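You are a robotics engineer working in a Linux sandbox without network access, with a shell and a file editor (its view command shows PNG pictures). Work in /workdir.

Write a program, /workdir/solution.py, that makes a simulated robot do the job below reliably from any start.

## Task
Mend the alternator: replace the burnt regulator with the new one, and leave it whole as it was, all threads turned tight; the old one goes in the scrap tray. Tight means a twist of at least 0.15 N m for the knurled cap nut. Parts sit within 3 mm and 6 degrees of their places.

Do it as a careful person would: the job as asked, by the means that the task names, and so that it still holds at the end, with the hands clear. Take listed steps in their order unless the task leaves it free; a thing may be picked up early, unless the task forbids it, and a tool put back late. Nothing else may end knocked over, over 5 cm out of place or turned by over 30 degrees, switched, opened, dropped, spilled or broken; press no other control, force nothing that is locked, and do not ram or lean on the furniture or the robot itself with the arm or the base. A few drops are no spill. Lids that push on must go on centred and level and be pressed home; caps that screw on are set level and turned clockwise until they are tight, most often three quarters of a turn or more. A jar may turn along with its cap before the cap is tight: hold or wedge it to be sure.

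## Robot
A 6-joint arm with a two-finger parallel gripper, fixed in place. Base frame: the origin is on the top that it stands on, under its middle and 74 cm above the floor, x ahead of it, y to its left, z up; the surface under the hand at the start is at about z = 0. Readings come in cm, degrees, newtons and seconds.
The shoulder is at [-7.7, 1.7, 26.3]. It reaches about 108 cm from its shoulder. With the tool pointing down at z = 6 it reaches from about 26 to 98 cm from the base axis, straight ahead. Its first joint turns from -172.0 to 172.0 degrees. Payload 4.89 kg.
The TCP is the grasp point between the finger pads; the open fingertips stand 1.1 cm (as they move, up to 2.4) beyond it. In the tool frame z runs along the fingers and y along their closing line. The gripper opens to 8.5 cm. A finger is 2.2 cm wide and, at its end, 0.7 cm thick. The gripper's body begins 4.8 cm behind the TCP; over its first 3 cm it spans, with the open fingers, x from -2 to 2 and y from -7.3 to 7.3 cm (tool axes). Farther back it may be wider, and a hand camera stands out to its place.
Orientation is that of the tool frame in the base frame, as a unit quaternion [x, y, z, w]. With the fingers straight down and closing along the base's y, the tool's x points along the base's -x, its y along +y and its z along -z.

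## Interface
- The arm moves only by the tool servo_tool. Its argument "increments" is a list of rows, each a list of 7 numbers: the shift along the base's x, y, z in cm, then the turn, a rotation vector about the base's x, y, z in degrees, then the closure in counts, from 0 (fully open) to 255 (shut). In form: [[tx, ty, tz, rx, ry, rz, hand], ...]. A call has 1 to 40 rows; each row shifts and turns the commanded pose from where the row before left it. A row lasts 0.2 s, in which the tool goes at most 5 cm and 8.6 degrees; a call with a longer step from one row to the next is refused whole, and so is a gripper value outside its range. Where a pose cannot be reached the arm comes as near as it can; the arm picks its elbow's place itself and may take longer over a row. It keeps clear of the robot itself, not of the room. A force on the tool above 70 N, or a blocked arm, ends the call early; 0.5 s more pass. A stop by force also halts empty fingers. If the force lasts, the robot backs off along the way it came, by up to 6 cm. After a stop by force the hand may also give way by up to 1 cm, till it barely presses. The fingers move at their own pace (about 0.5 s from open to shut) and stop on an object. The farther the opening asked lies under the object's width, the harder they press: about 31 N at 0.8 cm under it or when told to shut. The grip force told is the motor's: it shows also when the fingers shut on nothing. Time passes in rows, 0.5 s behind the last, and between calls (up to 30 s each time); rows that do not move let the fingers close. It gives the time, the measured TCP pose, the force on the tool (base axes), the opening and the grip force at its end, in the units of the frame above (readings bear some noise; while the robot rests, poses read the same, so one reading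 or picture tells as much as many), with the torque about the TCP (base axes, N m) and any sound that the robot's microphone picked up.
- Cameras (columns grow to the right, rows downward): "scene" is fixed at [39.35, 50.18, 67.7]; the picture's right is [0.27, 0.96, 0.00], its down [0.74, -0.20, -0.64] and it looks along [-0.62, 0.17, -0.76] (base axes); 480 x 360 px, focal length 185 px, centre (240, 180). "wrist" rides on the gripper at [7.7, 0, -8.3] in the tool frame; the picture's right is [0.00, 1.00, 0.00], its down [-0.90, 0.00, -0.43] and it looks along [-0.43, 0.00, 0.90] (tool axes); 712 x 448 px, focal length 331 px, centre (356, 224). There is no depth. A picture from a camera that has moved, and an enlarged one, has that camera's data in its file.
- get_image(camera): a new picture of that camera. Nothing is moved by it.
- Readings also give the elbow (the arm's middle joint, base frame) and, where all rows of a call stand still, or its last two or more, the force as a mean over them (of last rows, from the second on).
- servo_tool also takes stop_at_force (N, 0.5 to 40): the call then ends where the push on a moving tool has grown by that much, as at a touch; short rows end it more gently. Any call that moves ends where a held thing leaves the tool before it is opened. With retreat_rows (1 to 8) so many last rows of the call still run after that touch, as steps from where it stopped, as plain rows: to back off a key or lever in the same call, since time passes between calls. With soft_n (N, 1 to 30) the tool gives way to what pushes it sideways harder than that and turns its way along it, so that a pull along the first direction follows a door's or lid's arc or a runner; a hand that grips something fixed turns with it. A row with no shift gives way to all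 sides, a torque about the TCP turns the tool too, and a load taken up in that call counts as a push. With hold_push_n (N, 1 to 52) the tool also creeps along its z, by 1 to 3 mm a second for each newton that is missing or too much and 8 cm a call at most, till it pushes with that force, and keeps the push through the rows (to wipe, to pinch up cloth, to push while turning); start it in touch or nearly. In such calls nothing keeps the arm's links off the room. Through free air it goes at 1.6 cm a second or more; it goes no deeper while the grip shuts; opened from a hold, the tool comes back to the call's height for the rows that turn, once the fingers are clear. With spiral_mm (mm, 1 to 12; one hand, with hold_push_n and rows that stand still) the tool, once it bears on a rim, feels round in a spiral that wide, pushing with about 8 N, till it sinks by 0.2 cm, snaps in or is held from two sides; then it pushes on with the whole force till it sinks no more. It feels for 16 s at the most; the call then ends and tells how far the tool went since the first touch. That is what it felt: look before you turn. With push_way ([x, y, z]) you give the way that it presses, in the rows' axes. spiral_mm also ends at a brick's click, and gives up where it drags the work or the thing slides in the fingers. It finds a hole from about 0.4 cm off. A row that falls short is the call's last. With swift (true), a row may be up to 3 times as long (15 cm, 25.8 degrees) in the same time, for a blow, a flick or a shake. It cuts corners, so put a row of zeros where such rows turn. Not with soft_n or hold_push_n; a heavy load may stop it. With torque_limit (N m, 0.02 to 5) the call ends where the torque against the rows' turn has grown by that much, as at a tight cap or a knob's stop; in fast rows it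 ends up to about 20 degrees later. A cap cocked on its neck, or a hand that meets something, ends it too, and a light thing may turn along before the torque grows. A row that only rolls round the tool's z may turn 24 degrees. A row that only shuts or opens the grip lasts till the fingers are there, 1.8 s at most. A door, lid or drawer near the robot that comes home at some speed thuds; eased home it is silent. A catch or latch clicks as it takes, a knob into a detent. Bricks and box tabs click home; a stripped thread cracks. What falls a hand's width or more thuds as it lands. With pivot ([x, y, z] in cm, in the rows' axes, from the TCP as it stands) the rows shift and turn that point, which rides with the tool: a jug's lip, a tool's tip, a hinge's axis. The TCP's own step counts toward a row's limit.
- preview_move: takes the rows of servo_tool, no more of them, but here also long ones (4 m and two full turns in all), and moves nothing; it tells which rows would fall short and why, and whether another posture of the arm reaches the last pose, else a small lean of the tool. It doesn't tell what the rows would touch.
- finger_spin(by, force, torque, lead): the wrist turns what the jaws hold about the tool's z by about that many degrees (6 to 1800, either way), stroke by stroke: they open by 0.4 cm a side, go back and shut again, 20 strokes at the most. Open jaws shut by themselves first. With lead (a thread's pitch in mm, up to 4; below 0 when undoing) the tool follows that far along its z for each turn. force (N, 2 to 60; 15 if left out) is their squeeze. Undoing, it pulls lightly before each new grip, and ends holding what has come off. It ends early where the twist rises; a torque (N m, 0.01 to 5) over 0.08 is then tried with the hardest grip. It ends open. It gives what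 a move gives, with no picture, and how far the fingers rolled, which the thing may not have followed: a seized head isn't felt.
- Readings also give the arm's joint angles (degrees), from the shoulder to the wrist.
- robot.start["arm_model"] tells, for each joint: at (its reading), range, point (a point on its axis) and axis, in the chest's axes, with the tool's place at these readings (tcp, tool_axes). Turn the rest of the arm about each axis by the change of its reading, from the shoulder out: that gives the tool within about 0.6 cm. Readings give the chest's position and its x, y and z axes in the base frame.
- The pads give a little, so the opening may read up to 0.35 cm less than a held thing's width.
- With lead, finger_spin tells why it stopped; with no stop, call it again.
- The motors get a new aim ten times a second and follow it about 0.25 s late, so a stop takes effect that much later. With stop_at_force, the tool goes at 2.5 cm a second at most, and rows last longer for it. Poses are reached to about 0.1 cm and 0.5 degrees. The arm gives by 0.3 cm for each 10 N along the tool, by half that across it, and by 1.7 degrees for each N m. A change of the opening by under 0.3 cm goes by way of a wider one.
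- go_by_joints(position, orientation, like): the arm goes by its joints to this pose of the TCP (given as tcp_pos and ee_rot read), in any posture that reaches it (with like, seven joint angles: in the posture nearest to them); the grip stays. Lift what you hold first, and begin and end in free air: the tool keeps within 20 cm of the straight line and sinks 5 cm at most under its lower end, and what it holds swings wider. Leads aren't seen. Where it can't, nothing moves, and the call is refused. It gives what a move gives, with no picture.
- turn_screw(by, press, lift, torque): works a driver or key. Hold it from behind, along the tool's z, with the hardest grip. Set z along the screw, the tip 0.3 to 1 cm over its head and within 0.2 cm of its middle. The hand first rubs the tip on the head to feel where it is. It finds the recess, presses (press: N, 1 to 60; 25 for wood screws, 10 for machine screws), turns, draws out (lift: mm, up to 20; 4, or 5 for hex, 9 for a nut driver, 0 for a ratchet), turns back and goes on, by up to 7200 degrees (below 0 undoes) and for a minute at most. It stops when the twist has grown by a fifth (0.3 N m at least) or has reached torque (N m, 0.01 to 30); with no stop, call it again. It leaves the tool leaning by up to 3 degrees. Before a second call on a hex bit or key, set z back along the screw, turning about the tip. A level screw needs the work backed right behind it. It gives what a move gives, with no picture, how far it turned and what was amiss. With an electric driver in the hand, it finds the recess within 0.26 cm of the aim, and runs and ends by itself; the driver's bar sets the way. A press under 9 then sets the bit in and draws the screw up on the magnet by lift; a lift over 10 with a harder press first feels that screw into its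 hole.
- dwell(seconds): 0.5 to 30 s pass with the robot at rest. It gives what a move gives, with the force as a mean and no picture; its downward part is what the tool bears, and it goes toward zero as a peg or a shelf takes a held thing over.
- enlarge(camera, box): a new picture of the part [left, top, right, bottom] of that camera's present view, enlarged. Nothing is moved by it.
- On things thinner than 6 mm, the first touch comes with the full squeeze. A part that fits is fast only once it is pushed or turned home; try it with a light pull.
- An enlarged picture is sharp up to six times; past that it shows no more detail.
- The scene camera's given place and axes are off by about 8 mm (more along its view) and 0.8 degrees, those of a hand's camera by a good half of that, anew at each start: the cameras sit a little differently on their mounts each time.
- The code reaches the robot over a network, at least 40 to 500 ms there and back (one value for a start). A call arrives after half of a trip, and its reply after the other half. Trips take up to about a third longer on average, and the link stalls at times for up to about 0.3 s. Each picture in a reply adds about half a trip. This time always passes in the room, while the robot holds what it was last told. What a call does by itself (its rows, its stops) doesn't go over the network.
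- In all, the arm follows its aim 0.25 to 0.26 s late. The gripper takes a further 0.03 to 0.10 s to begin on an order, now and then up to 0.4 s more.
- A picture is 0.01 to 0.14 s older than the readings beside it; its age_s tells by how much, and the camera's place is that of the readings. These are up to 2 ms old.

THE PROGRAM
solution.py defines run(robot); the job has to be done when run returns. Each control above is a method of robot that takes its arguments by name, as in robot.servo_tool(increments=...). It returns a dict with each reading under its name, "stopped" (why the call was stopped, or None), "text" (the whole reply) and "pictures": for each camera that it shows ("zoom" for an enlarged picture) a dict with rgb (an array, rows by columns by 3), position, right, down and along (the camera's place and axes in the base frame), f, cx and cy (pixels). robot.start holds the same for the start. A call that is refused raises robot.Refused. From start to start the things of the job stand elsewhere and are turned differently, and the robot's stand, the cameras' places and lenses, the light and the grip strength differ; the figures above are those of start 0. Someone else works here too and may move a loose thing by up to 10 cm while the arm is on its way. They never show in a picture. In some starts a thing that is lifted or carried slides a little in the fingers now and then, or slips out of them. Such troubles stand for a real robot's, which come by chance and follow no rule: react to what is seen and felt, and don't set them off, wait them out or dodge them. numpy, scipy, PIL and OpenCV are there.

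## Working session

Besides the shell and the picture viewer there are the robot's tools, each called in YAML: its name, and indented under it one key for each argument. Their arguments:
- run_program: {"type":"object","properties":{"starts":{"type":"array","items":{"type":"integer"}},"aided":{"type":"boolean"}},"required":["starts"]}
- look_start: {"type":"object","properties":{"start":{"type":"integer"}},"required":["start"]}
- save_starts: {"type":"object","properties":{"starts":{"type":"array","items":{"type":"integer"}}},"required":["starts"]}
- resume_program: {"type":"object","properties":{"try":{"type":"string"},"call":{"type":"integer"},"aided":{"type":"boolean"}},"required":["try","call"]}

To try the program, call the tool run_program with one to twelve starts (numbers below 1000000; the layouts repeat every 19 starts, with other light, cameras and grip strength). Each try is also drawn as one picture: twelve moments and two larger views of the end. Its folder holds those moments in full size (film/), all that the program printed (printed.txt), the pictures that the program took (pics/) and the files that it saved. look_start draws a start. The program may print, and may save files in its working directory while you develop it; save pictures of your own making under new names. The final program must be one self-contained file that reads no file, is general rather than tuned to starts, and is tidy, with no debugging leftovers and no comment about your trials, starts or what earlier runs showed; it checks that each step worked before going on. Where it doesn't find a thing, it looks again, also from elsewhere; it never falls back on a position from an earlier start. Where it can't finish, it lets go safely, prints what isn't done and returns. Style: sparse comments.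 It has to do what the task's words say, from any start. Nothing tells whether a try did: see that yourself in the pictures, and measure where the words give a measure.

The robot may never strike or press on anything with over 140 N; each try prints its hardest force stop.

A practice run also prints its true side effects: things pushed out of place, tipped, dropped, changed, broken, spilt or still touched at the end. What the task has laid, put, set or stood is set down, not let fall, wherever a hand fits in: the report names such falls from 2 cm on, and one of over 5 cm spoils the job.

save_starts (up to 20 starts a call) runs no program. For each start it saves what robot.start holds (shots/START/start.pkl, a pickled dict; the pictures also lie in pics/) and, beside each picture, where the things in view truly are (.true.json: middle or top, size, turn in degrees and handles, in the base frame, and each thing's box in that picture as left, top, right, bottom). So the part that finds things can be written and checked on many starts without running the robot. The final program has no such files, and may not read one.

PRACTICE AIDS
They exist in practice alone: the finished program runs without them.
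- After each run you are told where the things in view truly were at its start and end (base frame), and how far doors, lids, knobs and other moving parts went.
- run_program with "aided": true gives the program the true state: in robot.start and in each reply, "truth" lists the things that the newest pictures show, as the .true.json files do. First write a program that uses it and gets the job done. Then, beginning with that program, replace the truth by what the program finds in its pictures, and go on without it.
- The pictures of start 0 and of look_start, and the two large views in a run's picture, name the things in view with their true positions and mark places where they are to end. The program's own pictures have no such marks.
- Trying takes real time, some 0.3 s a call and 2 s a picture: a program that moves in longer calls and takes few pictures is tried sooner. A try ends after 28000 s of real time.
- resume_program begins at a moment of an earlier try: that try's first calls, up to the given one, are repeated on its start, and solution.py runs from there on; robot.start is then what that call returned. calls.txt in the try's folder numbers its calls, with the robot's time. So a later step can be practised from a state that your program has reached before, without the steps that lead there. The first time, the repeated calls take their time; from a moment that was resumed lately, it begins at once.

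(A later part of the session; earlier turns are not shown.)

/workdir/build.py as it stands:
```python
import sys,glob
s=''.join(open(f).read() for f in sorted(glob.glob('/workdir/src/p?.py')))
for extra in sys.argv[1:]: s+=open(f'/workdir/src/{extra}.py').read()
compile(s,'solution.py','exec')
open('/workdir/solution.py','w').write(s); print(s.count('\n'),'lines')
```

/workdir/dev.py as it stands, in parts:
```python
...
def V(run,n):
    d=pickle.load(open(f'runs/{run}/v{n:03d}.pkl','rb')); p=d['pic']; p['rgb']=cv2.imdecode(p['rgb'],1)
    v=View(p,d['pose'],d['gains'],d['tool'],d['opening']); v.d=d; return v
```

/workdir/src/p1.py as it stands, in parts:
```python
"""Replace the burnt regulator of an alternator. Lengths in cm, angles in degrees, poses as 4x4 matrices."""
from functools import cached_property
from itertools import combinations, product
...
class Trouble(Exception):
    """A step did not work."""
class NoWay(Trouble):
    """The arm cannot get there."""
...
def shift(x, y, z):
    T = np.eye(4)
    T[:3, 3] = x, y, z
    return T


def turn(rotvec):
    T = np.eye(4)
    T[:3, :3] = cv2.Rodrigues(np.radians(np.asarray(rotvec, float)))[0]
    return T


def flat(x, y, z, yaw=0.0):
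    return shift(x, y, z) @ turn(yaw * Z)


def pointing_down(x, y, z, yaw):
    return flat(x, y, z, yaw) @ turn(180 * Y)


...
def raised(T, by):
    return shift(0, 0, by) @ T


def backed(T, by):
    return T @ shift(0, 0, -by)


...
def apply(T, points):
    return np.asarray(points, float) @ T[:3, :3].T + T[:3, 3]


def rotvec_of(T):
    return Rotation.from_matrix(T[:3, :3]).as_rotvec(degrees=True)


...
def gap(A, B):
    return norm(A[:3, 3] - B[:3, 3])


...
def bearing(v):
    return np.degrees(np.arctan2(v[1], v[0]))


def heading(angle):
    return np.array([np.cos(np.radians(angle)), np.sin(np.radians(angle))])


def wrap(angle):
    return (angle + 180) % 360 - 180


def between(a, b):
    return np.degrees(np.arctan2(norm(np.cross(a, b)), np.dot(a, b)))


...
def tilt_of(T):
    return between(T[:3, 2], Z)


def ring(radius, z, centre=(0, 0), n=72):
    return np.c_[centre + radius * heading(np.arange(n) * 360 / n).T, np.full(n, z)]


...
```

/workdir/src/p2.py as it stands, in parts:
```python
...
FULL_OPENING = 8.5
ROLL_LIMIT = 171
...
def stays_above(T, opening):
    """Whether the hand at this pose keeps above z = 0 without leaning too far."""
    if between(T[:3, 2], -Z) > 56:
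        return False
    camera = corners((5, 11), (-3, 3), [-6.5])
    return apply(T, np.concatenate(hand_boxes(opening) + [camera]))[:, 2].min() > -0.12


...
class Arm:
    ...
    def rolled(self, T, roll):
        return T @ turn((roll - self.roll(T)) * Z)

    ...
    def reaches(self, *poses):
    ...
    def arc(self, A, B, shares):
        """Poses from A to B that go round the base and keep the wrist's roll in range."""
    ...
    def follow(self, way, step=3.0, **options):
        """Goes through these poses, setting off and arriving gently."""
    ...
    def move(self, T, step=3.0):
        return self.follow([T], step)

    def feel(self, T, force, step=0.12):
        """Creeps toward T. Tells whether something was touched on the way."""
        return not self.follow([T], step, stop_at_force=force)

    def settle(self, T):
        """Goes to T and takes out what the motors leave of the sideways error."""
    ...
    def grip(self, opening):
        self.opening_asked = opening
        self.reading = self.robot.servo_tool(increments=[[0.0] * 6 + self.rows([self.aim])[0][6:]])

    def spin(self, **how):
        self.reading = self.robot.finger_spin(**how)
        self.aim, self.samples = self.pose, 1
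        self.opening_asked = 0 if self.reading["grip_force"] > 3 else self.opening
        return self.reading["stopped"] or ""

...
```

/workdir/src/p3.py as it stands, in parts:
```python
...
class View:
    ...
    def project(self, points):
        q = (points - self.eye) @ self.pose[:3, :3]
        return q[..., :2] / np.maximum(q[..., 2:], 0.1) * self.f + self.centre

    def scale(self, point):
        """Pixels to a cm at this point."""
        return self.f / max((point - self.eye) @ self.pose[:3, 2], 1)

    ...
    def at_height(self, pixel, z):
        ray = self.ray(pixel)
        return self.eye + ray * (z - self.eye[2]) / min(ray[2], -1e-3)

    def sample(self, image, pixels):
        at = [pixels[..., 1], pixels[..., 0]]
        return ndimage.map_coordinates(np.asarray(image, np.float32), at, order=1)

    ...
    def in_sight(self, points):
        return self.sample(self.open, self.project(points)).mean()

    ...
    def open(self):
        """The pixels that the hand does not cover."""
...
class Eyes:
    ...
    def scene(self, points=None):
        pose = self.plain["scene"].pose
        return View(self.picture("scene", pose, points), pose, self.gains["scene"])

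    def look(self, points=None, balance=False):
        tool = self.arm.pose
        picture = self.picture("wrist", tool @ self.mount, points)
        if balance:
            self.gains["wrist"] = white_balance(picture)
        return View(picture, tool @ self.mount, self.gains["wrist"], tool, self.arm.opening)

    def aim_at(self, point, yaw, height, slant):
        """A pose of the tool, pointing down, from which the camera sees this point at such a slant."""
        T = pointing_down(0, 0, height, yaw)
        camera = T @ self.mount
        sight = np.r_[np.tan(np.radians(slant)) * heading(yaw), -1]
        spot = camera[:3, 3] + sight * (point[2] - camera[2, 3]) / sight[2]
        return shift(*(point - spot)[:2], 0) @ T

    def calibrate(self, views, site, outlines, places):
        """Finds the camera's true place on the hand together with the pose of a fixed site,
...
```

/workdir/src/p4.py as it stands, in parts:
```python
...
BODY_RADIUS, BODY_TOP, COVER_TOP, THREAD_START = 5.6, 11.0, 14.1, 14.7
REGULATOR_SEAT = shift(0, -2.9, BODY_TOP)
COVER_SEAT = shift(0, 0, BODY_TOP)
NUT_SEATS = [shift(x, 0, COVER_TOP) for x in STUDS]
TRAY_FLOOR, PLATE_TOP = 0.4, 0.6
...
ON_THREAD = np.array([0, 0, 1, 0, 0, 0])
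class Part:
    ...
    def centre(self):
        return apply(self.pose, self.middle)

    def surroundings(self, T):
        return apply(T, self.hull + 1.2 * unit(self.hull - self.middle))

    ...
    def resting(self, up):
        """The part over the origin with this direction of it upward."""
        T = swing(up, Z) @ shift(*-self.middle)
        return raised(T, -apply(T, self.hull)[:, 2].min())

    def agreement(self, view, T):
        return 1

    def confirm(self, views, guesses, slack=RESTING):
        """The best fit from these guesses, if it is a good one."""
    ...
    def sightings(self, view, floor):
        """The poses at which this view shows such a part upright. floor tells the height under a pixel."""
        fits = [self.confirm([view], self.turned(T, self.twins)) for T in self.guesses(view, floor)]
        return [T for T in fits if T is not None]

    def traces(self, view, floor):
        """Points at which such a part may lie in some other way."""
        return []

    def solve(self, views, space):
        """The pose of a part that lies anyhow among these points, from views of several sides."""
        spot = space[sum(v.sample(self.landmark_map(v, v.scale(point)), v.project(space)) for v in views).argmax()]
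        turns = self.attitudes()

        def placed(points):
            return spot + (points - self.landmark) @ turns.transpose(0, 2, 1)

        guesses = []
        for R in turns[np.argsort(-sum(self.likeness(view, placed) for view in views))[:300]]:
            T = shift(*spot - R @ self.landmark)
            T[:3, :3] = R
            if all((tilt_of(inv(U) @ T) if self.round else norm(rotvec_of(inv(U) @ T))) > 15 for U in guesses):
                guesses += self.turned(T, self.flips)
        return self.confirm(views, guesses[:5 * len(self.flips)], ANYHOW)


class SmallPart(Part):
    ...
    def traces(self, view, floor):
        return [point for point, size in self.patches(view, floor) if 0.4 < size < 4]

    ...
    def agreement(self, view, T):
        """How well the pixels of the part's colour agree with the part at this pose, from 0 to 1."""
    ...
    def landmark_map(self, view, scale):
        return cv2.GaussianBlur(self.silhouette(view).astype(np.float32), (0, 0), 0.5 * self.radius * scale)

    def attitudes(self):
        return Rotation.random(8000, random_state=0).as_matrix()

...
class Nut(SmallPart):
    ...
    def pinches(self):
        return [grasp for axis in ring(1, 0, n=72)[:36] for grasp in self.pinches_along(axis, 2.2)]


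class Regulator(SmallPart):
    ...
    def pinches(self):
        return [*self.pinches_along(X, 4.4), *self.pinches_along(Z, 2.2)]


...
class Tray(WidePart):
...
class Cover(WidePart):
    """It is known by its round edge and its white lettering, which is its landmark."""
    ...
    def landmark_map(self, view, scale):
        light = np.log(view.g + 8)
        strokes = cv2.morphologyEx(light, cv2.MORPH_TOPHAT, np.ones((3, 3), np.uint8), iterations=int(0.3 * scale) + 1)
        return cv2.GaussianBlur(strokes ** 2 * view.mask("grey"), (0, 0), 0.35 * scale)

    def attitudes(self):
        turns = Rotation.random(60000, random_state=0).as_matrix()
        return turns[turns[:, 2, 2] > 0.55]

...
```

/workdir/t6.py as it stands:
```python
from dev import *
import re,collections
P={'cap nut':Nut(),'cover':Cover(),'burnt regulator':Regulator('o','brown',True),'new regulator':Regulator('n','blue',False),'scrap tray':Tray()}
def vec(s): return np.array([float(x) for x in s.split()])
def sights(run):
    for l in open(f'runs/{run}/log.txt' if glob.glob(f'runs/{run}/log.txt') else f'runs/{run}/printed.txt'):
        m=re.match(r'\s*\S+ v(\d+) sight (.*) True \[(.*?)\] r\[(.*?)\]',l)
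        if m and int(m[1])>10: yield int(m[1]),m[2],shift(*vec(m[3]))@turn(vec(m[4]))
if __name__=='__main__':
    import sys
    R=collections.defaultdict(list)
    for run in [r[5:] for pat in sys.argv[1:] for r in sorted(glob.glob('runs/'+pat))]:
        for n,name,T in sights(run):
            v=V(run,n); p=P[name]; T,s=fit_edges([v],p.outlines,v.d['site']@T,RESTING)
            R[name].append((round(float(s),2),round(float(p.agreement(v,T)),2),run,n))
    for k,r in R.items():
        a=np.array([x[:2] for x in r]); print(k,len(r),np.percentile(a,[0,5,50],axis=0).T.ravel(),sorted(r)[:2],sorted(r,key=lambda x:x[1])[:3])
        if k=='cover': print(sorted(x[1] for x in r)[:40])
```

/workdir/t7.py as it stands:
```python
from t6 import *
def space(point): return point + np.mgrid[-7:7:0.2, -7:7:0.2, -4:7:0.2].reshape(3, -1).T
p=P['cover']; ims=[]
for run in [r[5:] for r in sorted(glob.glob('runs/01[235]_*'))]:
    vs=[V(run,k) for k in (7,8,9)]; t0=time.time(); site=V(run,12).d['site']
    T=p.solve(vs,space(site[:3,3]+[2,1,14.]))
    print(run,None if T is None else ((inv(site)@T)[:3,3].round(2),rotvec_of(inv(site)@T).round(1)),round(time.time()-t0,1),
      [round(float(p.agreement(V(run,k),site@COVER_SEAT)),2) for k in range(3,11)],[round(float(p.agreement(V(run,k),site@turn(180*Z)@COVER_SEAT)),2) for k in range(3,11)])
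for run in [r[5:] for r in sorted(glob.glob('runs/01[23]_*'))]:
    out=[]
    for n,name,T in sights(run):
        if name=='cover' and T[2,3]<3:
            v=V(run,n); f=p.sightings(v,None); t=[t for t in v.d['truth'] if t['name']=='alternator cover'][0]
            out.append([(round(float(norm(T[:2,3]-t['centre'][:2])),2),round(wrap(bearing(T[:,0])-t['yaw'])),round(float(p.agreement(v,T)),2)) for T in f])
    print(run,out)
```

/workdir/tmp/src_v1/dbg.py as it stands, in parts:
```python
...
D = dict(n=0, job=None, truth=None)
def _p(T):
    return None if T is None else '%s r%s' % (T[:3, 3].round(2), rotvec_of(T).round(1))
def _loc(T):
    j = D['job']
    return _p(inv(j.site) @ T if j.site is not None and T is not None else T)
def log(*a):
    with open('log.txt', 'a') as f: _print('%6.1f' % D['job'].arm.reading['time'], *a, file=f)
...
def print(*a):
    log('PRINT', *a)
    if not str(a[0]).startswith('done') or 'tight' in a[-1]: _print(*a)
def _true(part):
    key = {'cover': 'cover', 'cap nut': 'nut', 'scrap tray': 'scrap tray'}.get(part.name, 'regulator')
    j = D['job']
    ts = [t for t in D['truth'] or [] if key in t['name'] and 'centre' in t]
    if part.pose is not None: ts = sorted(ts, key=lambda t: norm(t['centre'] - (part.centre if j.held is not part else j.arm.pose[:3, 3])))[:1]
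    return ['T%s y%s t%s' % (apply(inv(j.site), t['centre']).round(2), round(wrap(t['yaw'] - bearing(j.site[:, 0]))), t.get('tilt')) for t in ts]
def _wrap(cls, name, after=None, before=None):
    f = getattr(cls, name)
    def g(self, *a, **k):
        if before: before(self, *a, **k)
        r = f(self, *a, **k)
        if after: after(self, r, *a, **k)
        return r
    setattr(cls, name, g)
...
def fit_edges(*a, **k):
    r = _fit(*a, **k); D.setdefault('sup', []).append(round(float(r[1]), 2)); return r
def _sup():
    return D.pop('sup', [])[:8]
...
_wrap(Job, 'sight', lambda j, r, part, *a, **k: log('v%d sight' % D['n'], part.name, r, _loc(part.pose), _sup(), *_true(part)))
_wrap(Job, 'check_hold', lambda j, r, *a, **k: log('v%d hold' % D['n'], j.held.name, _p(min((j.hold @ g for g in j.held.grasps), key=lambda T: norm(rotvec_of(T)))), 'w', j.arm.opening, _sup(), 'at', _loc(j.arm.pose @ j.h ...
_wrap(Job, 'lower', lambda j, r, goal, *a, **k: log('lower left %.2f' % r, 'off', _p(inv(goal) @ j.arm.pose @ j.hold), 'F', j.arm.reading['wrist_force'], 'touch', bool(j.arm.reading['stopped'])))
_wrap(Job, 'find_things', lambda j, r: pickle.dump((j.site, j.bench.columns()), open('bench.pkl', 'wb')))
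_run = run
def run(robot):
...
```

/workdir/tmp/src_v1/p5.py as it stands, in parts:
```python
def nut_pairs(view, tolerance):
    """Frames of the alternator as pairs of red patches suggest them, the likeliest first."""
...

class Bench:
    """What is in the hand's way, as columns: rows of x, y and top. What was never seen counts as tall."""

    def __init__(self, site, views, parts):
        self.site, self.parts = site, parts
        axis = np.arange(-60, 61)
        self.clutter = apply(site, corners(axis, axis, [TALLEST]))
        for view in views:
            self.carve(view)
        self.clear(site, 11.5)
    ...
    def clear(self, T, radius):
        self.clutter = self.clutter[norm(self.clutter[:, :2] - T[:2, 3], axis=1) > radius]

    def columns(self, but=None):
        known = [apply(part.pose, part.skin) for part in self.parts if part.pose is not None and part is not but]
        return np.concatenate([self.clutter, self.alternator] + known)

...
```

```bash
cd /workdir && python3 - <<'E'
s=open('src/p4.py').read()
s=s.replace('''        spot = space[sum(v.sample(self.landmark_map(v, v.scale(point)), v.project(space)) for v in views).argmax()]
        turns = self.attitudes()
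''','''        votes = sum(v.sample(self.landmark_map(v, v.scale(space.mean(0))), v.project(space)) for v in views)
        spot, turns = space[votes.argmax()], self.attitudes()
''')
open('src/p4.py','w').write(s)
E
python3 t7.py
```

```text
012_start3 (array([-0.01, -0.01, 11.03]), array([-0.6,  0.1,  0.2])) 0.8 [0.76, 0.47, 0.51, 0.54, 0.93, 0.88, 0.94, 0.94] [0.0, 0.0, 0.0, 0.0, 0.0, 0.0, 0.0, 0.0]
012_start4 (array([ 0.02,  0.  , 11.2 ]), array([0.2, 0.1, 0.4])) 0.8 [0.6, 0.57, 0.73, 0.72, 0.92, 0.93, 0.95, 0.94] [0.0, 0.0, 0.0, 0.0, 0.0, 0.0, 0.0, 0.0]
012_start6 (array([-0.03,  0.02, 11.07]), array([-0.1,  0.1, -0.3])) 0.8 [0.06, 0.2, 0.21, 0.73, 0.93, 0.91, 0.93, 0.93] [0.0, 0.0, 0.0, 0.0, 0.0, 0.0, 0.0, 0.0]
013_start0 (array([-0.  ,  0.01, 11.07]), array([-0.4, -0.6, -0.5])) 0.8 [0.16, 0.24, 0.21, 0.78, 0.93, 0.91, 0.93, 0.93] [0.0, 0.0, 0.0, 0.0, 0.0, 0.0, 0.0, 0.0]
013_start1 (array([-0.01, -0.05, 10.96]), array([-1.7, -1.9, -4.7])) 0.8 [0.72, 0.64, 0.55, 0.56, 0.93, 0.89, 0.94, 0.93] [0.0, 0.0, 0.0, 0.0, 0.0, 0.0, 0.0, 0.0]
013_start12 (array([ 0.01,  0.  , 11.08]), array([-0.4,  0.2,  0.3])) 0.7 [0.34, 0.52, 0.48, 0.53, 0.93, 0.91, 0.94, 0.94] [0.0, 0.0, 0.0, 0.0, 0.0, 0.0, 0.0, 0.0]
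013_start7 (array([-0.03,  0.01, 11.06]), array([ 0.1, -1. , -0.5])) 0.8 [0.73, 0.79, 0.65, 0.58, 0.93, 0.94, 0.95, 0.95] [0.0, 0.0, 0.0, 0.0, 0.0, 0.0, 0.0, 0.0]
015_start2 (array([ 0.01, -0.02, 11.05]), array([-1. , -0.3, -1.2])) 0.8 [0.62, 0.89, 0.61, 0.58, 0.92, 0.91, 0.94, 0.94] [0.0, 0.0, 0.0, 0.0, 0.0, 0.0, 0.0, 0.0]
015_start8 (array([-0.03, -0.01, 11.11]), array([0.3, 0.3, 0.7])) 0.8 [0.9, 0.84, 0.88, 0.94, 0.94, 0.9, 0.93, 0.93] [0.0, 0.0, 0.0, 0.0, 0.0, 0.0, 0.0, 0.0]
015_start9 (array([-0.01,  0.01, 11.1 ]), array([-0.3,  0.6,  1.8])) 0.8 [0.7, 0.83, 0.67, 0.61, 0.94, 0.93, 0.96, 0.95] [0.0, 0.0, 0.0, 0.0, 0.0, 0.0, 0.0, 0.0]
012_start3 [[(0.02, -1, 0.93)], [(0.04, -1, 0.93)], [(0.06, -1, 0.94)]]
012_start4 [[(0.05, 0, 0.93)], [(0.05, 0, 0.93)], [(0.03, 0, 0.93)], [(0.06, 0, 0.94)], [(0.08, 0, 0.94)]]
012_start6 [[(0.03, 0, 0.93)], [(0.03, 0, 0.93)], [(0.02, 0, 0.93)]]
013_start0 [[(0.04, 0, 0.93)], [(0.06, -1, 0.93)], [(0.03, 0, 0.94)], [(0.05, 0, 0.93)], [(0.06, 0, 0.94)], [(0.06, -1, 0.93)]]
013_start1 [[(0.04, 1, 0.93)], [(0.05, 0, 0.92)], [(0.03, 0, 0.94)], [(0.02, 0, 0.93)], [(0.04, 0, 0.93)], [(0.04, -1, 0.93)]]
013_start12 [[(0.01, 0, 0.94)], [(0.01, 0, 0.93)], [(0.05, 0, 0.93)], [(0.06, 0, 0.93)], [(0.05, 0, 0.93)], [(0.05, -1, 0.92)]]
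013_start7 [[(0.04, 1, 0.93)], [(0.06, 1, 0.93)], [(0.08, 1, 0.94)], [(0.04, 0, 0.94)], [(0.03, 1, 0.93)], [(0.05, 1, 0.93)]]
```

```bash
cd /workdir && cat > t9.py <<'E'
from t6 import *
p=P['cover']
for run in ('013_start0','013_start1','013_start12','013_start7'):
    out=[]
    for n in range(30,len(glob.glob(f'runs/{run}/v*.pkl'))+1):
        v=V(run,n); ts=[t for t in v.d['truth'] if t['name']=='alternator cover' and t['centre'][2]<4]
        if ts and v.tool[2,3]>25:
            t=ts[0]; U=flat(*t['centre'][:2],0,t['yaw']); f=p.sightings(v,None)
            out.append((n,round(float(v.in_sight(apply(U,p.hull))),1),round(float(p.agreement(v,U)),2),[(round(float(norm(T[:2,3]-t['centre'][:2])),2),round(wrap(bearing(T[:,0])-t['yaw']))) for T in f]))
    print(run,out)
E
python3 t9.py
```

```text
013_start0 [(97, 1.0, 0.93, [(0.05, 0)]), (108, 0.2, 0.0, []), (113, 0.2, 0.0, []), (118, 0.2, 0.0, []), (123, 0.2, 0.0, []), (128, 0.2, 0.0, []), (133, 0.2, 0.0, [])]
013_start1 [(79, 1.0, 0.94, [(0.02, 1)]), (86, 1.0, 0.95, [(0.09, 0)]), (93, 1.0, 0.95, [(0.05, 0)]), (98, 1.0, 0.95, [(0.08, 1)]), (103, 0.2, 0.0, []), (108, 0.2, 0.0, []), (113, 0.1, 0.0, []), (118, 0.2, 0.0, [])]
013_start12 [(71, 1.0, 0.96, [(0.02, 0)]), (78, 1.0, 0.96, [(0.04, 0)]), (85, 0.0, 0.0, []), (90, 0.0, 0.0, []), (95, 0.0, 0.0, []), (100, 0.0, 0.0, []), (108, 0.1, 0.0, [])]
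013_start7 [(74, 1.0, 0.96, [(0.08, 0)]), (79, 1.0, 0.96, [(0.07, 1)]), (84, 1.0, 0.96, [(0.07, 0)]), (89, 1.0, 0.96, [(0.05, 0)]), (94, 0.0, 0.0, []), (100, 0.0, 0.0, []), (105, 0.0, 0.0, []), (110, 1.0, 0.85, [(0.19, 1)]), (115, 0.2, 0.0, []), (120, 1.0, 0.89, [(0.15, 0)])]
```

```bash
cd /workdir && python3 - <<'E'
s=open('src/p5.py').read()
a=s.index('    def columns(self, but=None):')
s=s[:a]+'''    def mark(self, T, radius):
        self.clutter = np.r_[self.clutter, ring(radius, T[2, 3], T[:2, 3], 24)]

    def known(self, but):
        parts = [apply(part.pose, part.skin) for part in self.parts if part.pose is not None and part is not but]
        return np.concatenate([self.alternator] + parts)

    def columns(self, but):
        return np.r_[self.clutter, self.known(but)]

    def blocks(self, balls, but):
        return room_round(balls, self.known(but), 0).min() < 0

    def crowding(self, balls, but, margin=3.0):
        room = room_round(balls, self.columns(but), margin)
        return (np.maximum(1 - room / margin, 0) ** 2).sum() + 10 * np.maximum(-room, 0).sum()

    def lift(self, balls, but, margin=2.0):
        """How far these balls must rise to be clear of everything."""
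        aside, above = offsets(balls, self.columns(but), margin)
        depth = (balls[:, 3:] + margin) ** 2 - aside ** 2
        over_bench = (margin + balls[:, 3] - balls[:, 2]).max(initial=0)
        return (np.sqrt(depth[depth > 0]) - above[depth > 0]).max(initial=over_bench)

    def free_spots(self, part, start):
        """Bare places for a part, with room for the hand and not far from start, the best first."""
        spots = apply(self.site, np.concatenate([ring(r, 0, n=36) for r in range(12, 32, 2)]))
        room = cKDTree(self.columns(part)[:, :2]).query(spots[:, :2])[0] - part.radius
        walls = cKDTree(self.clutter[self.clutter[:, 2] > 8, :2]).query(spots[:, :2])[0]
        merit = np.minimum(room, 6) + 0.5 * np.minimum(walls, 14) - 0.15 * norm((spots - start)[:, :2], axis=1)
        return [spots[i] for i in np.argsort(-merit) if room[i] > 1.5]


'''
s=s.replace('''class Bench:
''','''def offsets(balls, columns, margin):
    """For each ball and each column about them: how far it is to the side, and how far the ball is above it."""
    reach = balls[:, 3:] + margin
    low, high = (balls[:, :2] - reach).min(0), (balls[:, :2] + reach).max(0)
    columns = columns[((columns[:, :2] > low) & (columns[:, :2] < high)).all(1)]
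    return cdist(balls[:, :2], columns[:, :2]), balls[:, 2:3] - columns[:, 2]


def room_round(balls, columns, margin):
    aside, above = offsets(balls, columns, margin)
    return np.hypot(aside, np.maximum(above, 0)).min(1, initial=99) - balls[:, 3]


class Bench:
''')
open('src/p5.py','w').write(s)
E
cat > src/p6.py <<'E'
# ---------------------------------------------------------------- the job

HIGH = 32.0
HOVER = 4.0
SPARE = 1.6
ALL_ROUND = np.arange(0, 360, 30)
PITCH = 1.0
SNUG, TIGHT = 0.16, (0.23, 0.2, 0.175)


class Job:
    def __init__(self, robot):
        self.arm = Arm(robot)
        self.eyes = Eyes(robot, self.arm)
        self.nuts = [Nut(), Nut()]
        self.cover, self.tray = Cover(), Tray()
        self.old = Regulator("burnt regulator", "brown", scorched=True)
        self.new = Regulator("new regulator", "blue", scorched=False)
        self.parts = self.nuts + [self.cover, self.tray, self.old, self.new]
        self.site = self.bench = None
        self.held = self.hold = self.grasp = None
        self.disturbed = set()
        self.blocked = []

    # ---- getting about

    def balls(self, T):
        balls = self.arm.balls(T, self.arm.opening)
        if self.held:
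            balls = np.r_[balls, np.pad(apply(T @ self.hold, self.held.skin), ((0, 0), (0, 1)))]
        return balls

    def clear_height(self, T, margin=2.0):
        return min(T[2, 3] + self.bench.lift(self.balls(T), self.held, margin), HIGH + 4) if self.bench else HIGH

    def travel(self, T):
        """Up, across above everything on the way, and down to T, by feel where room is short."""
        arm = self.arm
        steps = 2 + int(max(gap(arm.aim, T) / 2, abs(arm.roll(T) - arm.roll(arm.aim)) / 10, tilt_of(inv(T) @ arm.aim) / 8))
        path = arm.arc(arm.aim, T, np.linspace(0, 1, steps))
        height = max(map(self.clear_height, path))
        path = [raised(P, height - P[2, 3]) for P in path]
        above = raised(T, self.clear_height(T, margin=0.5) - T[2, 3])
        for leg, care in ((path[:1], {}), (path[1:], {}), ([above], {}), ([T], {"step": 0.45, "stop_at_force": 6})):
            if not np.allclose(leg[-1], arm.aim, atol=0.03) and not arm.follow(leg, **care):
                self.blocked.append(T)
                raise NoWay("the arm was stopped on its way")

    def easiest(self, options, poses, part, opening, extra=lambda option: 0):
        """The option whose poses of the tool are in reach and leave the hand the most room."""
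        arm = self.arm

        def cost(option):
            rolls = np.array([arm.roll(T) for T in [arm.aim] + poses(option)])
            crowding = sum(self.bench.crowding(arm.balls(T, opening), part) for T in poses(option))
            return crowding + abs(np.diff(rolls)).sum() / 300 + ((rolls[1:] / ROLL_LIMIT) ** 6).sum() + extra(option)

        for option in sorted((o for o in options if all(map(arm.in_range, poses(o)))), key=cost)[:30]:
            if arm.reaches(*poses(option)):
                return option
        raise NoWay(f"the arm has no way to where the {part.name} is or goes")

    # ---- looking

    def survey(self):
        """Finds the alternator, first in the scene camera's pictures, else by going round with the hand's."""
        arm, eyes = self.arm, self.eyes
        spots = [site[:2, 3] for view in (eyes.scene(), eyes.look()) for site in nut_pairs(view, 2)[:3]]
        spots += [arm.foot + 45 * heading(bearing(arm.aim[:2, 3] - arm.foot) + a) for a in (0, 35, -35, 70, -70)]
        for spot in spots:
            above = arm.rolled(pointing_down(*spot, HIGH, 0), 0)
            if not arm.reaches(above):
                continue
            self.travel(above)
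            for site in nut_pairs(eyes.look(balance=True), 1.2)[:2]:
                try:
                    return self.study(site)
                except Trouble as trouble:
                    print(trouble)
                    self.bench = None
        raise Trouble("the alternator was not found")

    def study(self, site):
        """Views the alternator from all sides: for its pose, the camera's mount and the room about it."""
        arm, eyes = self.arm, self.eyes
        views = []

        def look_down(T, height, roll):
            self.travel(arm.rolled(pointing_down(*T[:2, 3], height, 0), roll))
            views.append(eyes.look())

        for roll in (-135, -45, 45, 135):
            look_down(site, HIGH, roll)
        site = eyes.calibrate(views, site, self.nuts[0].outlines, NUT_SEATS)
        self.bench = Bench(site, views, self.parts)
        for roll, seat in zip((170, 90, 0, -90), NUT_SEATS * 2):
            look_down(site @ seat, 20, roll)
        site = eyes.calibrate(views, site, self.nuts[0].outlines, NUT_SEATS)
        self.site = max(site, site @ turn(180 * Z), key=lambda T: sum(self.cover.agreement(v, T @ COVER_SEAT) for v in views))
        self.bench = Bench(self.site, views, self.parts)
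        for part, seat in zip(self.nuts + [self.cover, self.old], NUT_SEATS + [COVER_SEAT, REGULATOR_SEAT]):
            part.pose = self.site @ seat
        for part in (self.new, self.tray):
            any(self.sight(part, view) for view in views[:4])

    def off_axis(self, point):
        return norm((point - self.site[:3, 3])[:2])

    def floor(self, view, pixel):
        """The height of what a small thing at this pixel would lie on."""
        top = COVER_TOP if self.is_at(self.cover, COVER_SEAT, play=1) else BODY_TOP
        if self.off_axis(view.at_height(pixel, top + 1)) < BODY_RADIUS:
            return top
        point = view.at_height(pixel, 1.5)
        if self.in_tray(point):
            return TRAY_FLOOR
        return PLATE_TOP if abs(apply(inv(self.site), point)[:2]).max() < 7 else 0

    def in_tray(self, points):
        return self.tray.pose is not None and (abs(apply(inv(self.tray.pose), points)) < [5.9, 4.9, 5]).all()

    def is_at(self, part, seat, play=0.25):
        off = inv(self.site @ seat) @ part.pose
        return norm(off[:3, 3]) < play and (tilt_of(off) if part.round else norm(rotvec_of(off))) < 4

    def stud_under(self, part):
        """The seat of the stud that this part is on, if it is a nut on one."""
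        for seat in NUT_SEATS:
            off = inv(self.site @ seat) @ part.pose
            if part.round and norm(off[:2, 3]) < 0.6 and abs(off[2, 3]) < 1.2 and tilt_of(off) < 10:
                return seat
        return None

    def apart_from_twin(self, part, points):
        twins = [nut.centre for nut in self.nuts if part.round and nut is not part]
        return cdist(np.atleast_2d(points), np.reshape(twins, (-1, 3))).min(1, initial=99) > 1.7

    def note(self, part, T, views):
        """Takes T for the part's pose. For a nut on a stud only the height is open."""
        if T is None:
            return False
        part.pose = T
        if self.stud_under(part) is not None:
            seat = self.site @ self.stud_under(part)
            on_thread = part.confirm(views, [seat, raised(seat, THREAD_START - COVER_TOP)], ON_THREAD)
            part.pose = T if on_thread is None else on_thread
        return True

    def sight(self, part, view):
        """Notes where this view shows the part, lying as it did or upright. Tells whether it does."""
        T = None if part.pose is None else part.confirm([view], [part.pose])
        if T is None or gap(T, part.pose) > 0.3:
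            found = [U for U in part.sightings(view, self.floor) if self.apart_from_twin(part, apply(U, part.middle))]
            T = min(found, key=lambda U: gap(U, self.site if part.pose is None else part.pose), default=T)
        return self.note(part, T, [view])

    def face(self, part, point, height, yaws, slant=17):
        """Brings the camera to where nothing hides this point, and gives the yaw that it chose."""
        def pose(yaw):
            T = self.eyes.aim_at(point, yaw, height, slant)
            return raised(T, self.clear_height(T) - height)

        def hindrance(yaw):
            sight = np.linspace(point, (poses[yaw] @ self.eyes.mount)[:3, 3], 10)[2:]
            return self.bench.crowding(np.c_[sight, np.ones(8)], part, margin=2) + poses[yaw][2, 3] / 5

        poses = {yaw: pose(yaw) for yaw in yaws}
        chosen = self.easiest(poses, lambda yaw: [poses[yaw]], part, self.arm.opening, hindrance)
        self.travel(poses[chosen])
        return chosen

    def look_for(self, part):
        """Looks from where the hand is: closely at the part's last place, then all round."""
        return (part.pose is not None and self.sight(part, self.eyes.look(part.surroundings(part.pose)))
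                or self.sight(part, self.eyes.look()))

    def examine(self, part, point):
        """Views a place from three sides, to see whether the part lies there and how."""
        yaws, views = ALL_ROUND, []
        self.arm.grip(FULL_OPENING)
        with suppress(NoWay):
            while len(views) < 3:
                yaw = self.face(part, point, point[2] + 6 + 1.3 * part.radius, yaws, slant=30)
                yaws = yaws[abs(wrap(yaws - yaw)) > 45]
                views.append(self.eyes.look(point + ring(part.radius + 3, 0)))
        space = point + np.mgrid[-6:6:0.2, -6:6:0.2, -3:6:0.2].reshape(3, -1).T
        return len(views) > 1 and self.note(part, part.solve(views, space[self.apart_from_twin(part, space)]), views)

    def lookouts(self, part):
        """Where to look, from what height and at which yaws: at the part's last place, then over the whole bench."""
        far = [(point, HIGH, bearing(point - self.site[:3, 3]) + np.array([180, 150, 210, 120, 240]))
               for point in apply(self.site, np.r_[ring(18, 0, n=6), ring(36, 0, n=8)])]
        if part.pose is None:
            return far
        last, yaw = part.centre, bearing(-self.arm.aim[:3, 0])
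        close = (last, last[2] + 5 + 1.6 * part.radius, yaw + ALL_ROUND)
        near = [(last, HIGH - 4, yaw + turned + np.array([0, -30, 30])) for turned in (120, 240, 0)]
        return [close] + near + sorted(far, key=lambda lookout: norm(lookout[0] - last))

    def locate(self, part):
        examined = []
        for point, height, yaws in self.lookouts(part):
            try:
                self.face(part, point, height, yaws)
            except NoWay:
                continue
            if self.look_for(part):
                if part in self.disturbed:
                    self.examine(part, apply(part.pose, part.landmark))
                return
            for trace in [] if part.pose is None else part.traces(self.eyes.look(), self.floor):
                fresh = all(norm(trace - other) > 3 for other in examined)
                if fresh and norm((trace - part.centre)[:2]) < 30 and self.apart_from_twin(part, trace):
                    examined.append(trace)
                    if self.examine(part, trace):
                        return
        raise Trouble(f"the {part.name} is nowhere to be seen")

    # ---- handling

    def choose_grasp(self, part, seat):
        """A grasp that also suits the part's seat or, where the part lies awkwardly, a makeshift one."""
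        def poses(grasp):
            fitted = seat is not None and not grasp.flaw
            return [part.pose @ grasp.tool] + ([self.site @ seat @ grasp.tool] if fitted else [])

        def free(grasp):
            T, opening = part.pose @ grasp.tool, grasp.width + SPARE
            return stays_above(T, grasp.width) and not self.bench.blocks(self.arm.balls(T, opening), part)

        def untried(grasp):
            T = backed(part.pose @ grasp.tool, HOVER)
            return all(gap(T, other) > 1.5 or norm(rotvec_of(inv(other) @ T)) > 25 for other in self.blocked)

        def best(grasps):
            return self.easiest([grasp for grasp in grasps if free(grasp) and untried(grasp)], poses, part,
                                grasps[0].width + SPARE, lambda grasp: grasp.flaw)

        try:
            return best(part.grasps)
        except NoWay:
            return best(part.pinches())

    def reach_for(self, part, seat=None):
        """Brings the open fingers round the part."""
        arm = self.arm
        for _ in range(5):
            self.grasp = grasp = self.choose_grasp(part, seat)
            planned = part.pose
            arm.grip(grasp.width + SPARE)
            self.travel(backed(planned @ grasp.tool, HOVER))
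            if not self.look_for(part):
                self.locate(part)
            elif gap(planned, part.pose) < 0.6 and norm(rotvec_of(inv(planned) @ part.pose)) < 10:
                T = part.pose @ grasp.tool
                arm.settle(backed(T, 2.6))
                if arm.feel(T, 6, step=0.35) and gap(arm.pose, T) > 0.25:
                    self.blocked.append(backed(T, HOVER))
                    raise Trouble(f"the fingers met something on their way to the {part.name}")
                return
        raise Trouble(f"the {part.name} does not stay where it was seen")

    def pick(self, part, seat=None):
        arm = self.arm
        self.reach_for(part, seat)
        hold = inv(arm.pose) @ part.pose
        if self.stud_under(part) is None:
            arm.grip(0)
        else:
            self.unscrew()
        if abs(arm.opening - self.grasp.width) > 0.45:
            raise Trouble(f"the fingers did not get hold of the {part.name}")
        self.held, self.hold = part, shift(0, -(hold @ self.grasp.tool)[1, 3], 0) @ hold
        self.check_hold(slid=False)
        if arm.feel(raised(arm.aim, 5 if part is self.cover else 3), 25, step=0.45):
            arm.feel(part.pose @ inv(self.hold), 8)
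            self.release(part.pose)
            raise Trouble(f"the {part.name} does not come free")
        self.blocked.clear()

    def check_hold(self, slid=True):
        """Sees how the part sits in the fingers."""
        part, tool = self.held, self.arm.pose
        view = self.eyes.look(part.surroundings(tool @ self.hold))
        pivot = tool @ shift(0, 0, 1.6)
        twist = 8 * (part is self.cover) + 0.3 * (not part.round)
        fits = [fit_edges([view], part.outlines, tool @ self.hold, np.array(slack), pivot)
                for slack in [(0.2, 0.05, 0.005, 0.05, 0.1, twist), (0.3, 0.05, 0.2, 0.3, 5, twist)][:1 + slid]]
        T, support = fits[0]
        if gap(T, tool @ self.hold) > 0.06 or support < fits[-1][1] - 0.05:
            T, support = fits[-1]
        if support < 0.45:
            raise Trouble(f"the {part.name} does not sit in the fingers as it should")
        self.hold = inv(tool) @ T

    def carry(self, goals, height):
        """Takes the held part to this height over the easiest of the goals, and gives that goal."""
        goal = self.easiest(goals, lambda T: [T @ inv(self.hold)], self.held, self.grasp.width + SPARE)
        self.travel(raised(goal, height) @ inv(self.hold))
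        self.check_hold()
        return goal

    def lower(self, goal, force, step=0.12):
        """Lets the held part down till it bears. Tells how far above the goal that is."""
        T = goal @ inv(self.hold)
        self.arm.feel(raised(T, -0.45), force, step)
        return (self.arm.pose - T)[2, 3]

    def release(self, T):
        self.disturbed.discard(self.held)
        self.held.pose, self.held = T, None
        self.arm.grip(self.grasp.width + SPARE)
        self.arm.move(backed(self.arm.aim, 3), 1.5)

    def set_down(self, goals):
        part, goal = self.held, self.carry(goals, 3.5)
        self.arm.move(raised(goal, 3.5) @ inv(self.hold))
        if self.arm.feel(raised(goal, 0.7) @ inv(self.hold), 5, step=0.4) or self.lower(goal, 4) > 0.5:
            self.bench.mark(self.arm.pose @ self.hold, part.radius)
            raise Trouble(f"the {part.name} met something before it was down")
        self.release(goal)

    def park(self):
        """Sets the held part on the bare bench, as nearly upright as the grasp allows."""
        part = self.held
        now, rest = self.arm.pose @ self.hold, part.resting(self.grasp.up)
        spots = [s for s in self.bench.free_spots(part, now[:3, 3]) if norm(s[:2] - self.arm.foot) > 35 + part.radius / 2]
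        for spot in spots[:40:4]:
            with suppress(NoWay):
                return self.set_down([flat(*spot, bearing(now[:3, 0]) + yaw) @ rest for yaw in ALL_ROUND])
        raise Trouble(f"there is no free place for the {part.name}")

    def scrap(self):
        self.locate(self.tray)
        self.set_down([self.tray.pose @ flat(x, y, TRAY_FLOOR, yaw)
                       for x, y, yaw in product((0, -1, 1), (0, -1, 1), range(0, 360, 45))])

    def insert(self, seat, height):
        """Sets the held part onto its pins or studs, feeling round if it stands on top of them."""
        arm, part = self.arm, self.held
        goal = self.carry([self.site @ seat @ turn(yaw * Z) for yaw in (ALL_ROUND if part.round else [0])], height)
        for x, y, _ in np.r_[np.zeros((2, 3)), ring(0.09, 0, n=6), ring(0.18, 0, n=10)]:
            tried = shift(x, y, 0) @ goal
            arm.settle(raised(tried, height) @ inv(self.hold))
            for force in (5, 12):
                left = self.lower(tried, force, step=0.15)
                if left < (0.17 if part.round else 0.3):
                    return self.release(goal)
            height = left + 0.5
            arm.move(raised(arm.aim, 0.6))
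            self.check_hold()
        raise Trouble(f"the {part.name} does not go onto its seat")

    def unscrew(self):
        arm = self.arm
        for _ in range(8):
            why = arm.spin(by=-1800, lead=-PITCH, force=30)
            if "come off" in why:
                return
            if "nothing" in why:
                break
            if why:
                arm.grip(self.grasp.width + 1)
                arm.move(arm.rolled(arm.aim, 20))
                arm.grip(0)
                arm.move(arm.rolled(arm.aim, -20))
        raise Trouble("a cap nut did not come off")

    def screw_on(self, nut):
        """Runs the nut down its stud, then nips it with the most twist that the fingers can give."""
        arm = self.arm
        self.reach_for(nut)
        nut.pose = self.site @ self.stud_under(nut)
        home = nut.pose @ self.grasp.tool
        for _ in range(8):
            if arm.spin(by=1800, lead=PITCH, force=35, torque=SNUG) or arm.pose[2, 3] < home[2, 3] - 0.1:
                arm.grip(self.grasp.width + 1)
                arm.settle(arm.rolled(home, arm.roll(arm.aim)))
                if any("rose to the torque" in arm.spin(by=60, force=60, torque=twist) for twist in TIGHT):
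                    return self.disturbed.discard(nut)
        raise Trouble("a cap nut did not turn tight")

    def back_off(self):
        """Frees the hand after a step that went wrong."""
        arm = self.arm
        if self.held and arm.opening > 0.5:
            with suppress(Trouble):
                return self.park()
        if self.held:
            with suppress(Dropped):
                if arm.opening > 0.5:
                    arm.feel(raised(arm.aim, -arm.aim[2, 3]), 4, step=0.3)
            T = arm.pose @ self.hold
            height = BODY_TOP if self.off_axis(T[:3, 3]) < BODY_RADIUS + 1 else 0
            self.held.pose, self.held = flat(*T[:2, 3], height, bearing(T[:3, 0])), None
        arm.grip(min(arm.opening + 1, FULL_OPENING))
        arm.move(backed(arm.aim, 3), 1.5)

    # ---- the steps

    def persist(self, part, done, act):
        """Acts till the part is seen as it should be. One that fell or was knocked is set down anew."""
        for _ in range(12):
            self.locate(part)
            if part not in self.disturbed and done():
                return
            try:
                act()
            except Trouble as trouble:
                print(f"{trouble}; looking again")
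                self.disturbed.add(part)
                self.back_off()
        raise Trouble(f"the {part.name} could not be brought to its place")

    def bring(self, part, deliver, seat=None):
        self.pick(part, seat)
        if self.grasp.flaw:
            self.park()
            self.disturbed.add(part)
        else:
            deliver()

    def take_off(self, part):
        self.persist(part, lambda: part.centre[2] < 4, lambda: self.bring(part, self.park))

    def scrap_old(self):
        def done():
            if self.old.centre[2] > 4:
                return False
            self.locate(self.tray)
            return self.in_tray(apply(self.old.pose, self.old.hull))

        self.persist(self.old, done, lambda: self.bring(self.old, self.scrap))

    def fit(self, part, seat, height):
        self.persist(part, lambda: self.is_at(part, seat), lambda: self.bring(part, lambda: self.insert(seat, height), seat))

    def fasten(self, nut, seat):
        def act():
            nonlocal tight
            if self.stud_under(nut) is seat:
                self.screw_on(nut)
                tight = True
            else:
                self.bring(nut, lambda: self.insert(raised(seat, THREAD_START - COVER_TOP), 1.5))
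                tight = False

        tight = False
        self.persist(nut, lambda: tight and self.is_at(nut, seat), act)

    def stand_clear(self):
        self.arm.move(raised(self.arm.aim, max(HIGH - self.arm.aim[2, 3], 0)))

    def find_things(self):
        self.survey()
        for part in (self.new, self.tray):
            if part.pose is None:
                self.locate(part)
            self.bench.clear(part.pose, part.radius + 2)

    def steps(self):
        return [("finding the things", self.find_things),
                ("taking off the cap nuts", lambda: [self.take_off(nut) for nut in self.nuts]),
                ("taking off the cover", lambda: self.take_off(self.cover)),
                ("putting the burnt regulator in the scrap tray", self.scrap_old),
                ("fitting the new regulator", lambda: self.fit(self.new, REGULATOR_SEAT, 3)),
                ("fitting the cover", lambda: self.fit(self.cover, COVER_SEAT, 5)),
                ("tightening the cap nuts", lambda: [self.fasten(*pair) for pair in zip(self.nuts, NUT_SEATS)]),
                ("checking the scrap tray", self.scrap_old)]


def run(robot):
    job = Job(robot)
    steps = job.steps()
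    try:
        while steps:
            steps[0][1]()
            print("done:", steps.pop(0)[0])
    except (Trouble, robot.Refused) as trouble:
        print(f"stopped: {trouble}\nnot done: {', '.join(name for name, _ in steps)}")
        job.back_off()
    job.stand_clear()
E
python3 - <<'E'
def sub(f,a,b,c=1):
    s=open(f).read(); assert s.count(a)>=1,(f,a); open(f,'w').write(s.replace(a,b))
import os; os.chdir('/workdir')
sub('src/p1.py','from functools import cached_property','from contextlib import suppress\nfrom functools import cached_property')
sub('src/dbg.py',"_p(min((j.hold @ g for g in j.held.grasps), key=lambda T: norm(rotvec_of(T))))","_p(j.hold @ j.grasp.tool)")
sub('src/dbg.py',"_run = run","""_wrap(Job, 'examine', lambda j, r, part, point: log('v%d examine' % D['n'], part.name, apply(inv(j.site), point).round(1), r, _loc(part.pose), 'c', apply(inv(j.site), part.centre).round(2), _sup(), *_true(part)))
_wrap(Job, 'choose_grasp', lambda j, g, part, seat: g.flaw and log('pinch', 'flaw %.1f' % g.flaw, 'up', g.up, 'lean %.0f' % between((part.pose @ g.tool)[:3, 2], -Z)))
_run = run""")
sub('src/dbg.py',"or 'tight' in a[-1]","or 'checking' in a[-1]")
E
grep -h "shut on nothing" runs/*/printed.txt runs/*/log.txt | head -3 | cut -c1-400; grep -h "come off" runs/012_start3/printed.txt | head -1
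```

```text
spin {'by': 1800, 'lead': 1.0, 'force': 25, 'torque': 0.22} 700.2 [16.34, 42.5, 17.38] [89.8  0.5  0. ] F [-0.1, 0.6, 0.7] Tz 0.0 w 0.0 25.5 q7 -31.6 ['mean force: [-0.11, 0.06, 0.59]', 'heard: thud', 'fingers rolled: 180.0', 'strokes: 2', 'stopped: the grip shut on nothing']
 212.9    > finger_spin {'by': -1800, 'lead': -1.0, 'force': 25} tcp_pos: [16.55, 42.81, 18.02] | wrist_force: [0.6, 0.4, -1.0] | ft_torque: [0.01, 0.01, 0.02] | gripper_width: 2.19 | grip_force: 30.8 | fingers rolled: -360.0 | strokes: 3 | stopped: it has come off its thread and is still held
```

```bash
cd /workdir && python3 - <<'E'
def sub(f,a,b,c=1):
    s=open(f).read(); assert s.count(a)>=1,(f,a); open(f,'w').write(s.replace(a,b))
sub('src/p6.py','def screw_on(self, nut):','def screw_on(self, nut, seat):')
sub('src/p6.py','''        nut.pose = self.site @ self.stud_under(nut)
''','''        if self.stud_under(nut) is not seat:
            raise Trouble("a cap nut has left its stud")
        nut.pose = self.site @ seat
''')
sub('src/p6.py','self.screw_on(nut)','self.screw_on(nut, seat)')
E
cat > sub.py <<'E'
def sub(f,a,b):
    f='/workdir/src/'+f+'.py'; s=open(f).read(); assert s.count(a)==1,(f,s.count(a),a); open(f,'w').write(s.replace(a,b))
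E
python3 build.py dbg; python3 -m pyflakes solution.py 2>&1 | head; cat > t9.py <<'E'
from t6 import *
for k in ('cap nut','new regulator','cover'):
    t=time.time(); g=P[k].pinches(); print(k,len(g),time.time()-t)
    if k=='cover': continue
    for rank,up in P[k].ups[:4]+P[k].ups[-1:]:
        R=P[k].resting(up); ok=[x for x in g if stays_above(R@x.tool,x.width)]
        b=min(ok,key=lambda x:x.flaw); print('  ',rank,up.round(2),len(ok),round(b.flaw,1),b.up.round(2),between((R@b.tool)[:3,2],-Z).round(),sum(x.flaw<b.flaw+5 for x in ok))
E
python3 t9.py
```

```text
1527 lines
python3.13: No module named pyflakes
cap nut 3024 0.7127676010131836
   0 [0. 0. 1.] 648 1.8 [0. 0. 1.] 0.0 648
   1 [1. 0. 0.] 164 21.8 [1. 0. 0.] 0.0 164
   1 [1.   0.09 0.  ] 164 21.8 [1. 0. 0.] 5.0 164
   1 [0.98 0.17 0.  ] 164 21.8 [1. 0. 0.] 10.0 164
   2 [-0. -0. -1.] 648 41.8 [-0. -0. -1.] 0.0 648
new regulator 138 0.02931046485900879
   0 [0. 0. 1.] 24 1.8 [0. 0. 1.] 0.0 24
   1 [0. 1. 0.] 36 21.8 [0. 1. 0.] 0.0 36
   2 [-0. -0. -1.] 24 41.8 [-0. -0. -1.] 0.0 24
   2 [1. 0. 0.] 28 25.1 [0. 1. 0.] 45.0 1
   2 [-1. -0. -0.] 28 25.1 [0. 1. 0.] 45.0 1
cover 36 0.0010209083557128906
```

```bash
cd /workdir && python3 - <<'E'
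from sub import sub
sub('p4','product(range(0, 360, 15), (0, 180), (0.55, 0.1))','product(range(0, 360, 18), (0, 180), (0.55, 0.2))')
E
python3 t9.py; python3 build.py dbg
```

```text
cap nut 2592 0.6360199451446533
   0 [0. 0. 1.] 576 1.8 [0. 0. 1.] 0.0 576
   1 [1. 0. 0.] 130 4.4 [0. 0. 1.] 54.0 3
   1 [1.   0.09 0.  ] 130 4.4 [0. 0. 1.] 54.0 3
   1 [0.98 0.17 0.  ] 130 4.4 [0. 0. 1.] 54.0 3
   2 [-0. -0. -1.] 576 25.0 [1. 0. 0.] 36.0 72
new regulator 124 0.025663137435913086
   0 [0. 0. 1.] 24 1.8 [0. 0. 1.] 0.0 24
   1 [0. 1. 0.] 36 4.4 [0. 0. 1.] 54.0 2
   2 [-0. -0. -1.] 24 24.4 [0. 1. 0.] 54.0 2
   2 [1. 0. 0.] 24 24.4 [0. 1. 0.] 54.0 2
   2 [-1. -0. -0.] 24 24.4 [0. 1. 0.] 54.0 2
cover 36 0.0010254383087158203
1527 lines
```

run_program:
  starts: [10,11,13]
  aided: true

```text
start 10: the program crashed; ended at 45 s after 28 calls; force stops 0; side effects: none; picture: runs/016_start10/film.png
truly, at the start (base frame, cm): regulator middle [13.5, 72.0, 1.1], turned 152.0 degrees; alternator cover middle [11.5, 47.0, 13.7], turned 90.0 degrees; knurled cap nut middle [11.5, 42.8, 14.9], turned 90.0 degrees; knurled cap nut middle [11.5, 51.2, 14.9], turned 90.0 degrees; alt scrap top [24.3, 69.6, 0.4], turned 82.0 degrees
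truly, at the end (base frame, cm): regulator middle [13.5, 72.0, 1.1], turned 152.0 degrees; alternator cover middle [11.5, 47.0, 13.7], turned 90.0 degrees; knurled cap nut middle [11.5, 42.8, 14.9], turned 90.0 degrees; knurled cap nut middle [11.5, 51.2, 14.9], turned 90.0 degrees; alt scrap top [24.3, 69.6, 0.4], turned 82.0 degrees; scrap tray middle [24.3, 69.6, 1.4], turned 82.0 degrees; leaflet middle [-18.9, 79.9, 13.3], turned 79.0 degrees
Traceback (most recent call last):
  File "solution.py", line 1525, in run
    _run(_Robot(robot))
    ~~~~^^^^^^^^^^^^^^^
  File "solution.py", line 1449, in run
    steps[0][1]()
    ~~~~~~~~~~~^^
  File "solution.py", line 1483, in g
    if after: after(self, r, *a, **k)
              ~~~~~^^^^^^^^^^^^^^^^^^
  File "solution.py", line 1518, in <lambda>
    _wrap(Job, 'find_things', lambda j, r: pickle.dump((j.site, j.bench.columns()), open('bench.pkl', 'wb')))
                                                                ~~~~~~~~~~~~~~~^^
TypeError: Bench.columns() missing 1 required positional argument: 'but'

start 11: the program crashed; ended at 37 s after 25 calls; force stops 0; side effects: none; picture: runs/016_start11/film.png
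truly, at the start (base frame, cm): regulator middle [53.2, -21.5, 1.1], turned -81.0 degrees; alternator cover middle [37.0, -21.5, 13.7], turned 0.0 degrees; knurled cap nut middle [32.8, -21.5, 14.9], turned 0.0 degrees; knurled cap nut middle [41.2, -21.5, 14.9], turned 0.0 degrees; alt scrap top [68.1, -20.3, 0.4], turned -17.0 degrees; scrap tray middle [68.1, -20.3, 1.4], turned -17.0 degrees
truly, at the end (base frame, cm): regulator middle [53.2, -21.5, 1.1], turned -81.0 degrees; alternator cover middle [37.0, -21.5, 13.7], turned 0.0 degrees; knurled cap nut middle [32.8, -21.5, 14.9], turned 0.0 degrees; knurled cap nut middle [41.2, -21.5, 14.9], turned 0.0 degrees; alt scrap top [68.1, -20.3, 0.4], turned -17.0 degrees; scrap tray middle [68.1, -20.3, 1.4], turned -17.0 degrees; leaflet middle [65.5, 4.9, 13.3], turned -8.0 degrees
Traceback (most recent call last):
  File "solution.py", line 1525, in run
    _run(_Robot(robot))
    ~~~~^^^^^^^^^^^^^^^
  File "solution.py", line 1449, in run
    steps[0][1]()
    ~~~~~~~~~~~^^
  File "solution.py", line 1483, in g
    if after: after(self, r, *a, **k)
              ~~~~~^^^^^^^^^^^^^^^^^^
  File "solution.py", line 1518, in <lambda>
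    _wrap(Job, 'find_things', lambda j, r: pickle.dump((j.site, j.bench.columns()), open('bench.pkl', 'wb')))
                                                                ~~~~~~~~~~~~~~~^^
TypeError: Bench.columns() missing 1 required positional argument: 'but'

start 13: the program crashed; ended at 43 s after 24 calls; force stops 0; side effects: none; picture: runs/016_start13/film.png
truly, at the start (base frame, cm): regulator middle [23.6, 56.6, 1.1], turned -57.0 degrees; alternator cover middle [11.5, 47.0, 13.7], turned 90.0 degrees; knurled cap nut middle [11.5, 42.8, 14.9], turned 90.0 degrees; knurled cap nut middle [11.5, 51.2, 14.9], turned 90.0 degrees; alt scrap top [9.4, 70.6, 0.4], turned 109.0 degrees
truly, at the end (base frame, cm): regulator middle [23.6, 56.6, 1.1], turned -57.0 degrees; alternator cover middle [11.5, 47.0, 13.7], turned 90.0 degrees; knurled cap nut middle [11.5, 42.8, 14.9], turned 90.0 degrees; knurled cap nut middle [11.5, 51.2, 14.9], turned 90.0 degrees; alt scrap top [9.4, 70.6, 0.4], turned 109.0 degrees; scrap tray middle [9.4, 70.6, 1.4], turned 109.0 degrees; leaflet middle [-21.0, 76.1, 13.3], turned 77.0 degrees
Traceback (most recent call last):
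  File "solution.py", line 1525, in run
    _run(_Robot(robot))
    ~~~~^^^^^^^^^^^^^^^
  File "solution.py", line 1449, in run
    steps[0][1]()
    ~~~~~~~~~~~^^
  File "solution.py", line 1483, in g
    if after: after(self, r, *a, **k)
              ~~~~~^^^^^^^^^^^^^^^^^^
  File "solution.py", line 1518, in <lambda>
    _wrap(Job, 'find_things', lambda j, r: pickle.dump((j.site, j.bench.columns()), open('bench.pkl', 'wb')))
                                                                ~~~~~~~~~~~~~~~^^
TypeError: Bench.columns() missing 1 required positional argument: 'but'
```

```bash
cd /workdir && sed -i 's/j.bench.columns()/j.bench.columns(None)/' src/dbg.py && python3 build.py dbg
```

```text
1527 lines
```

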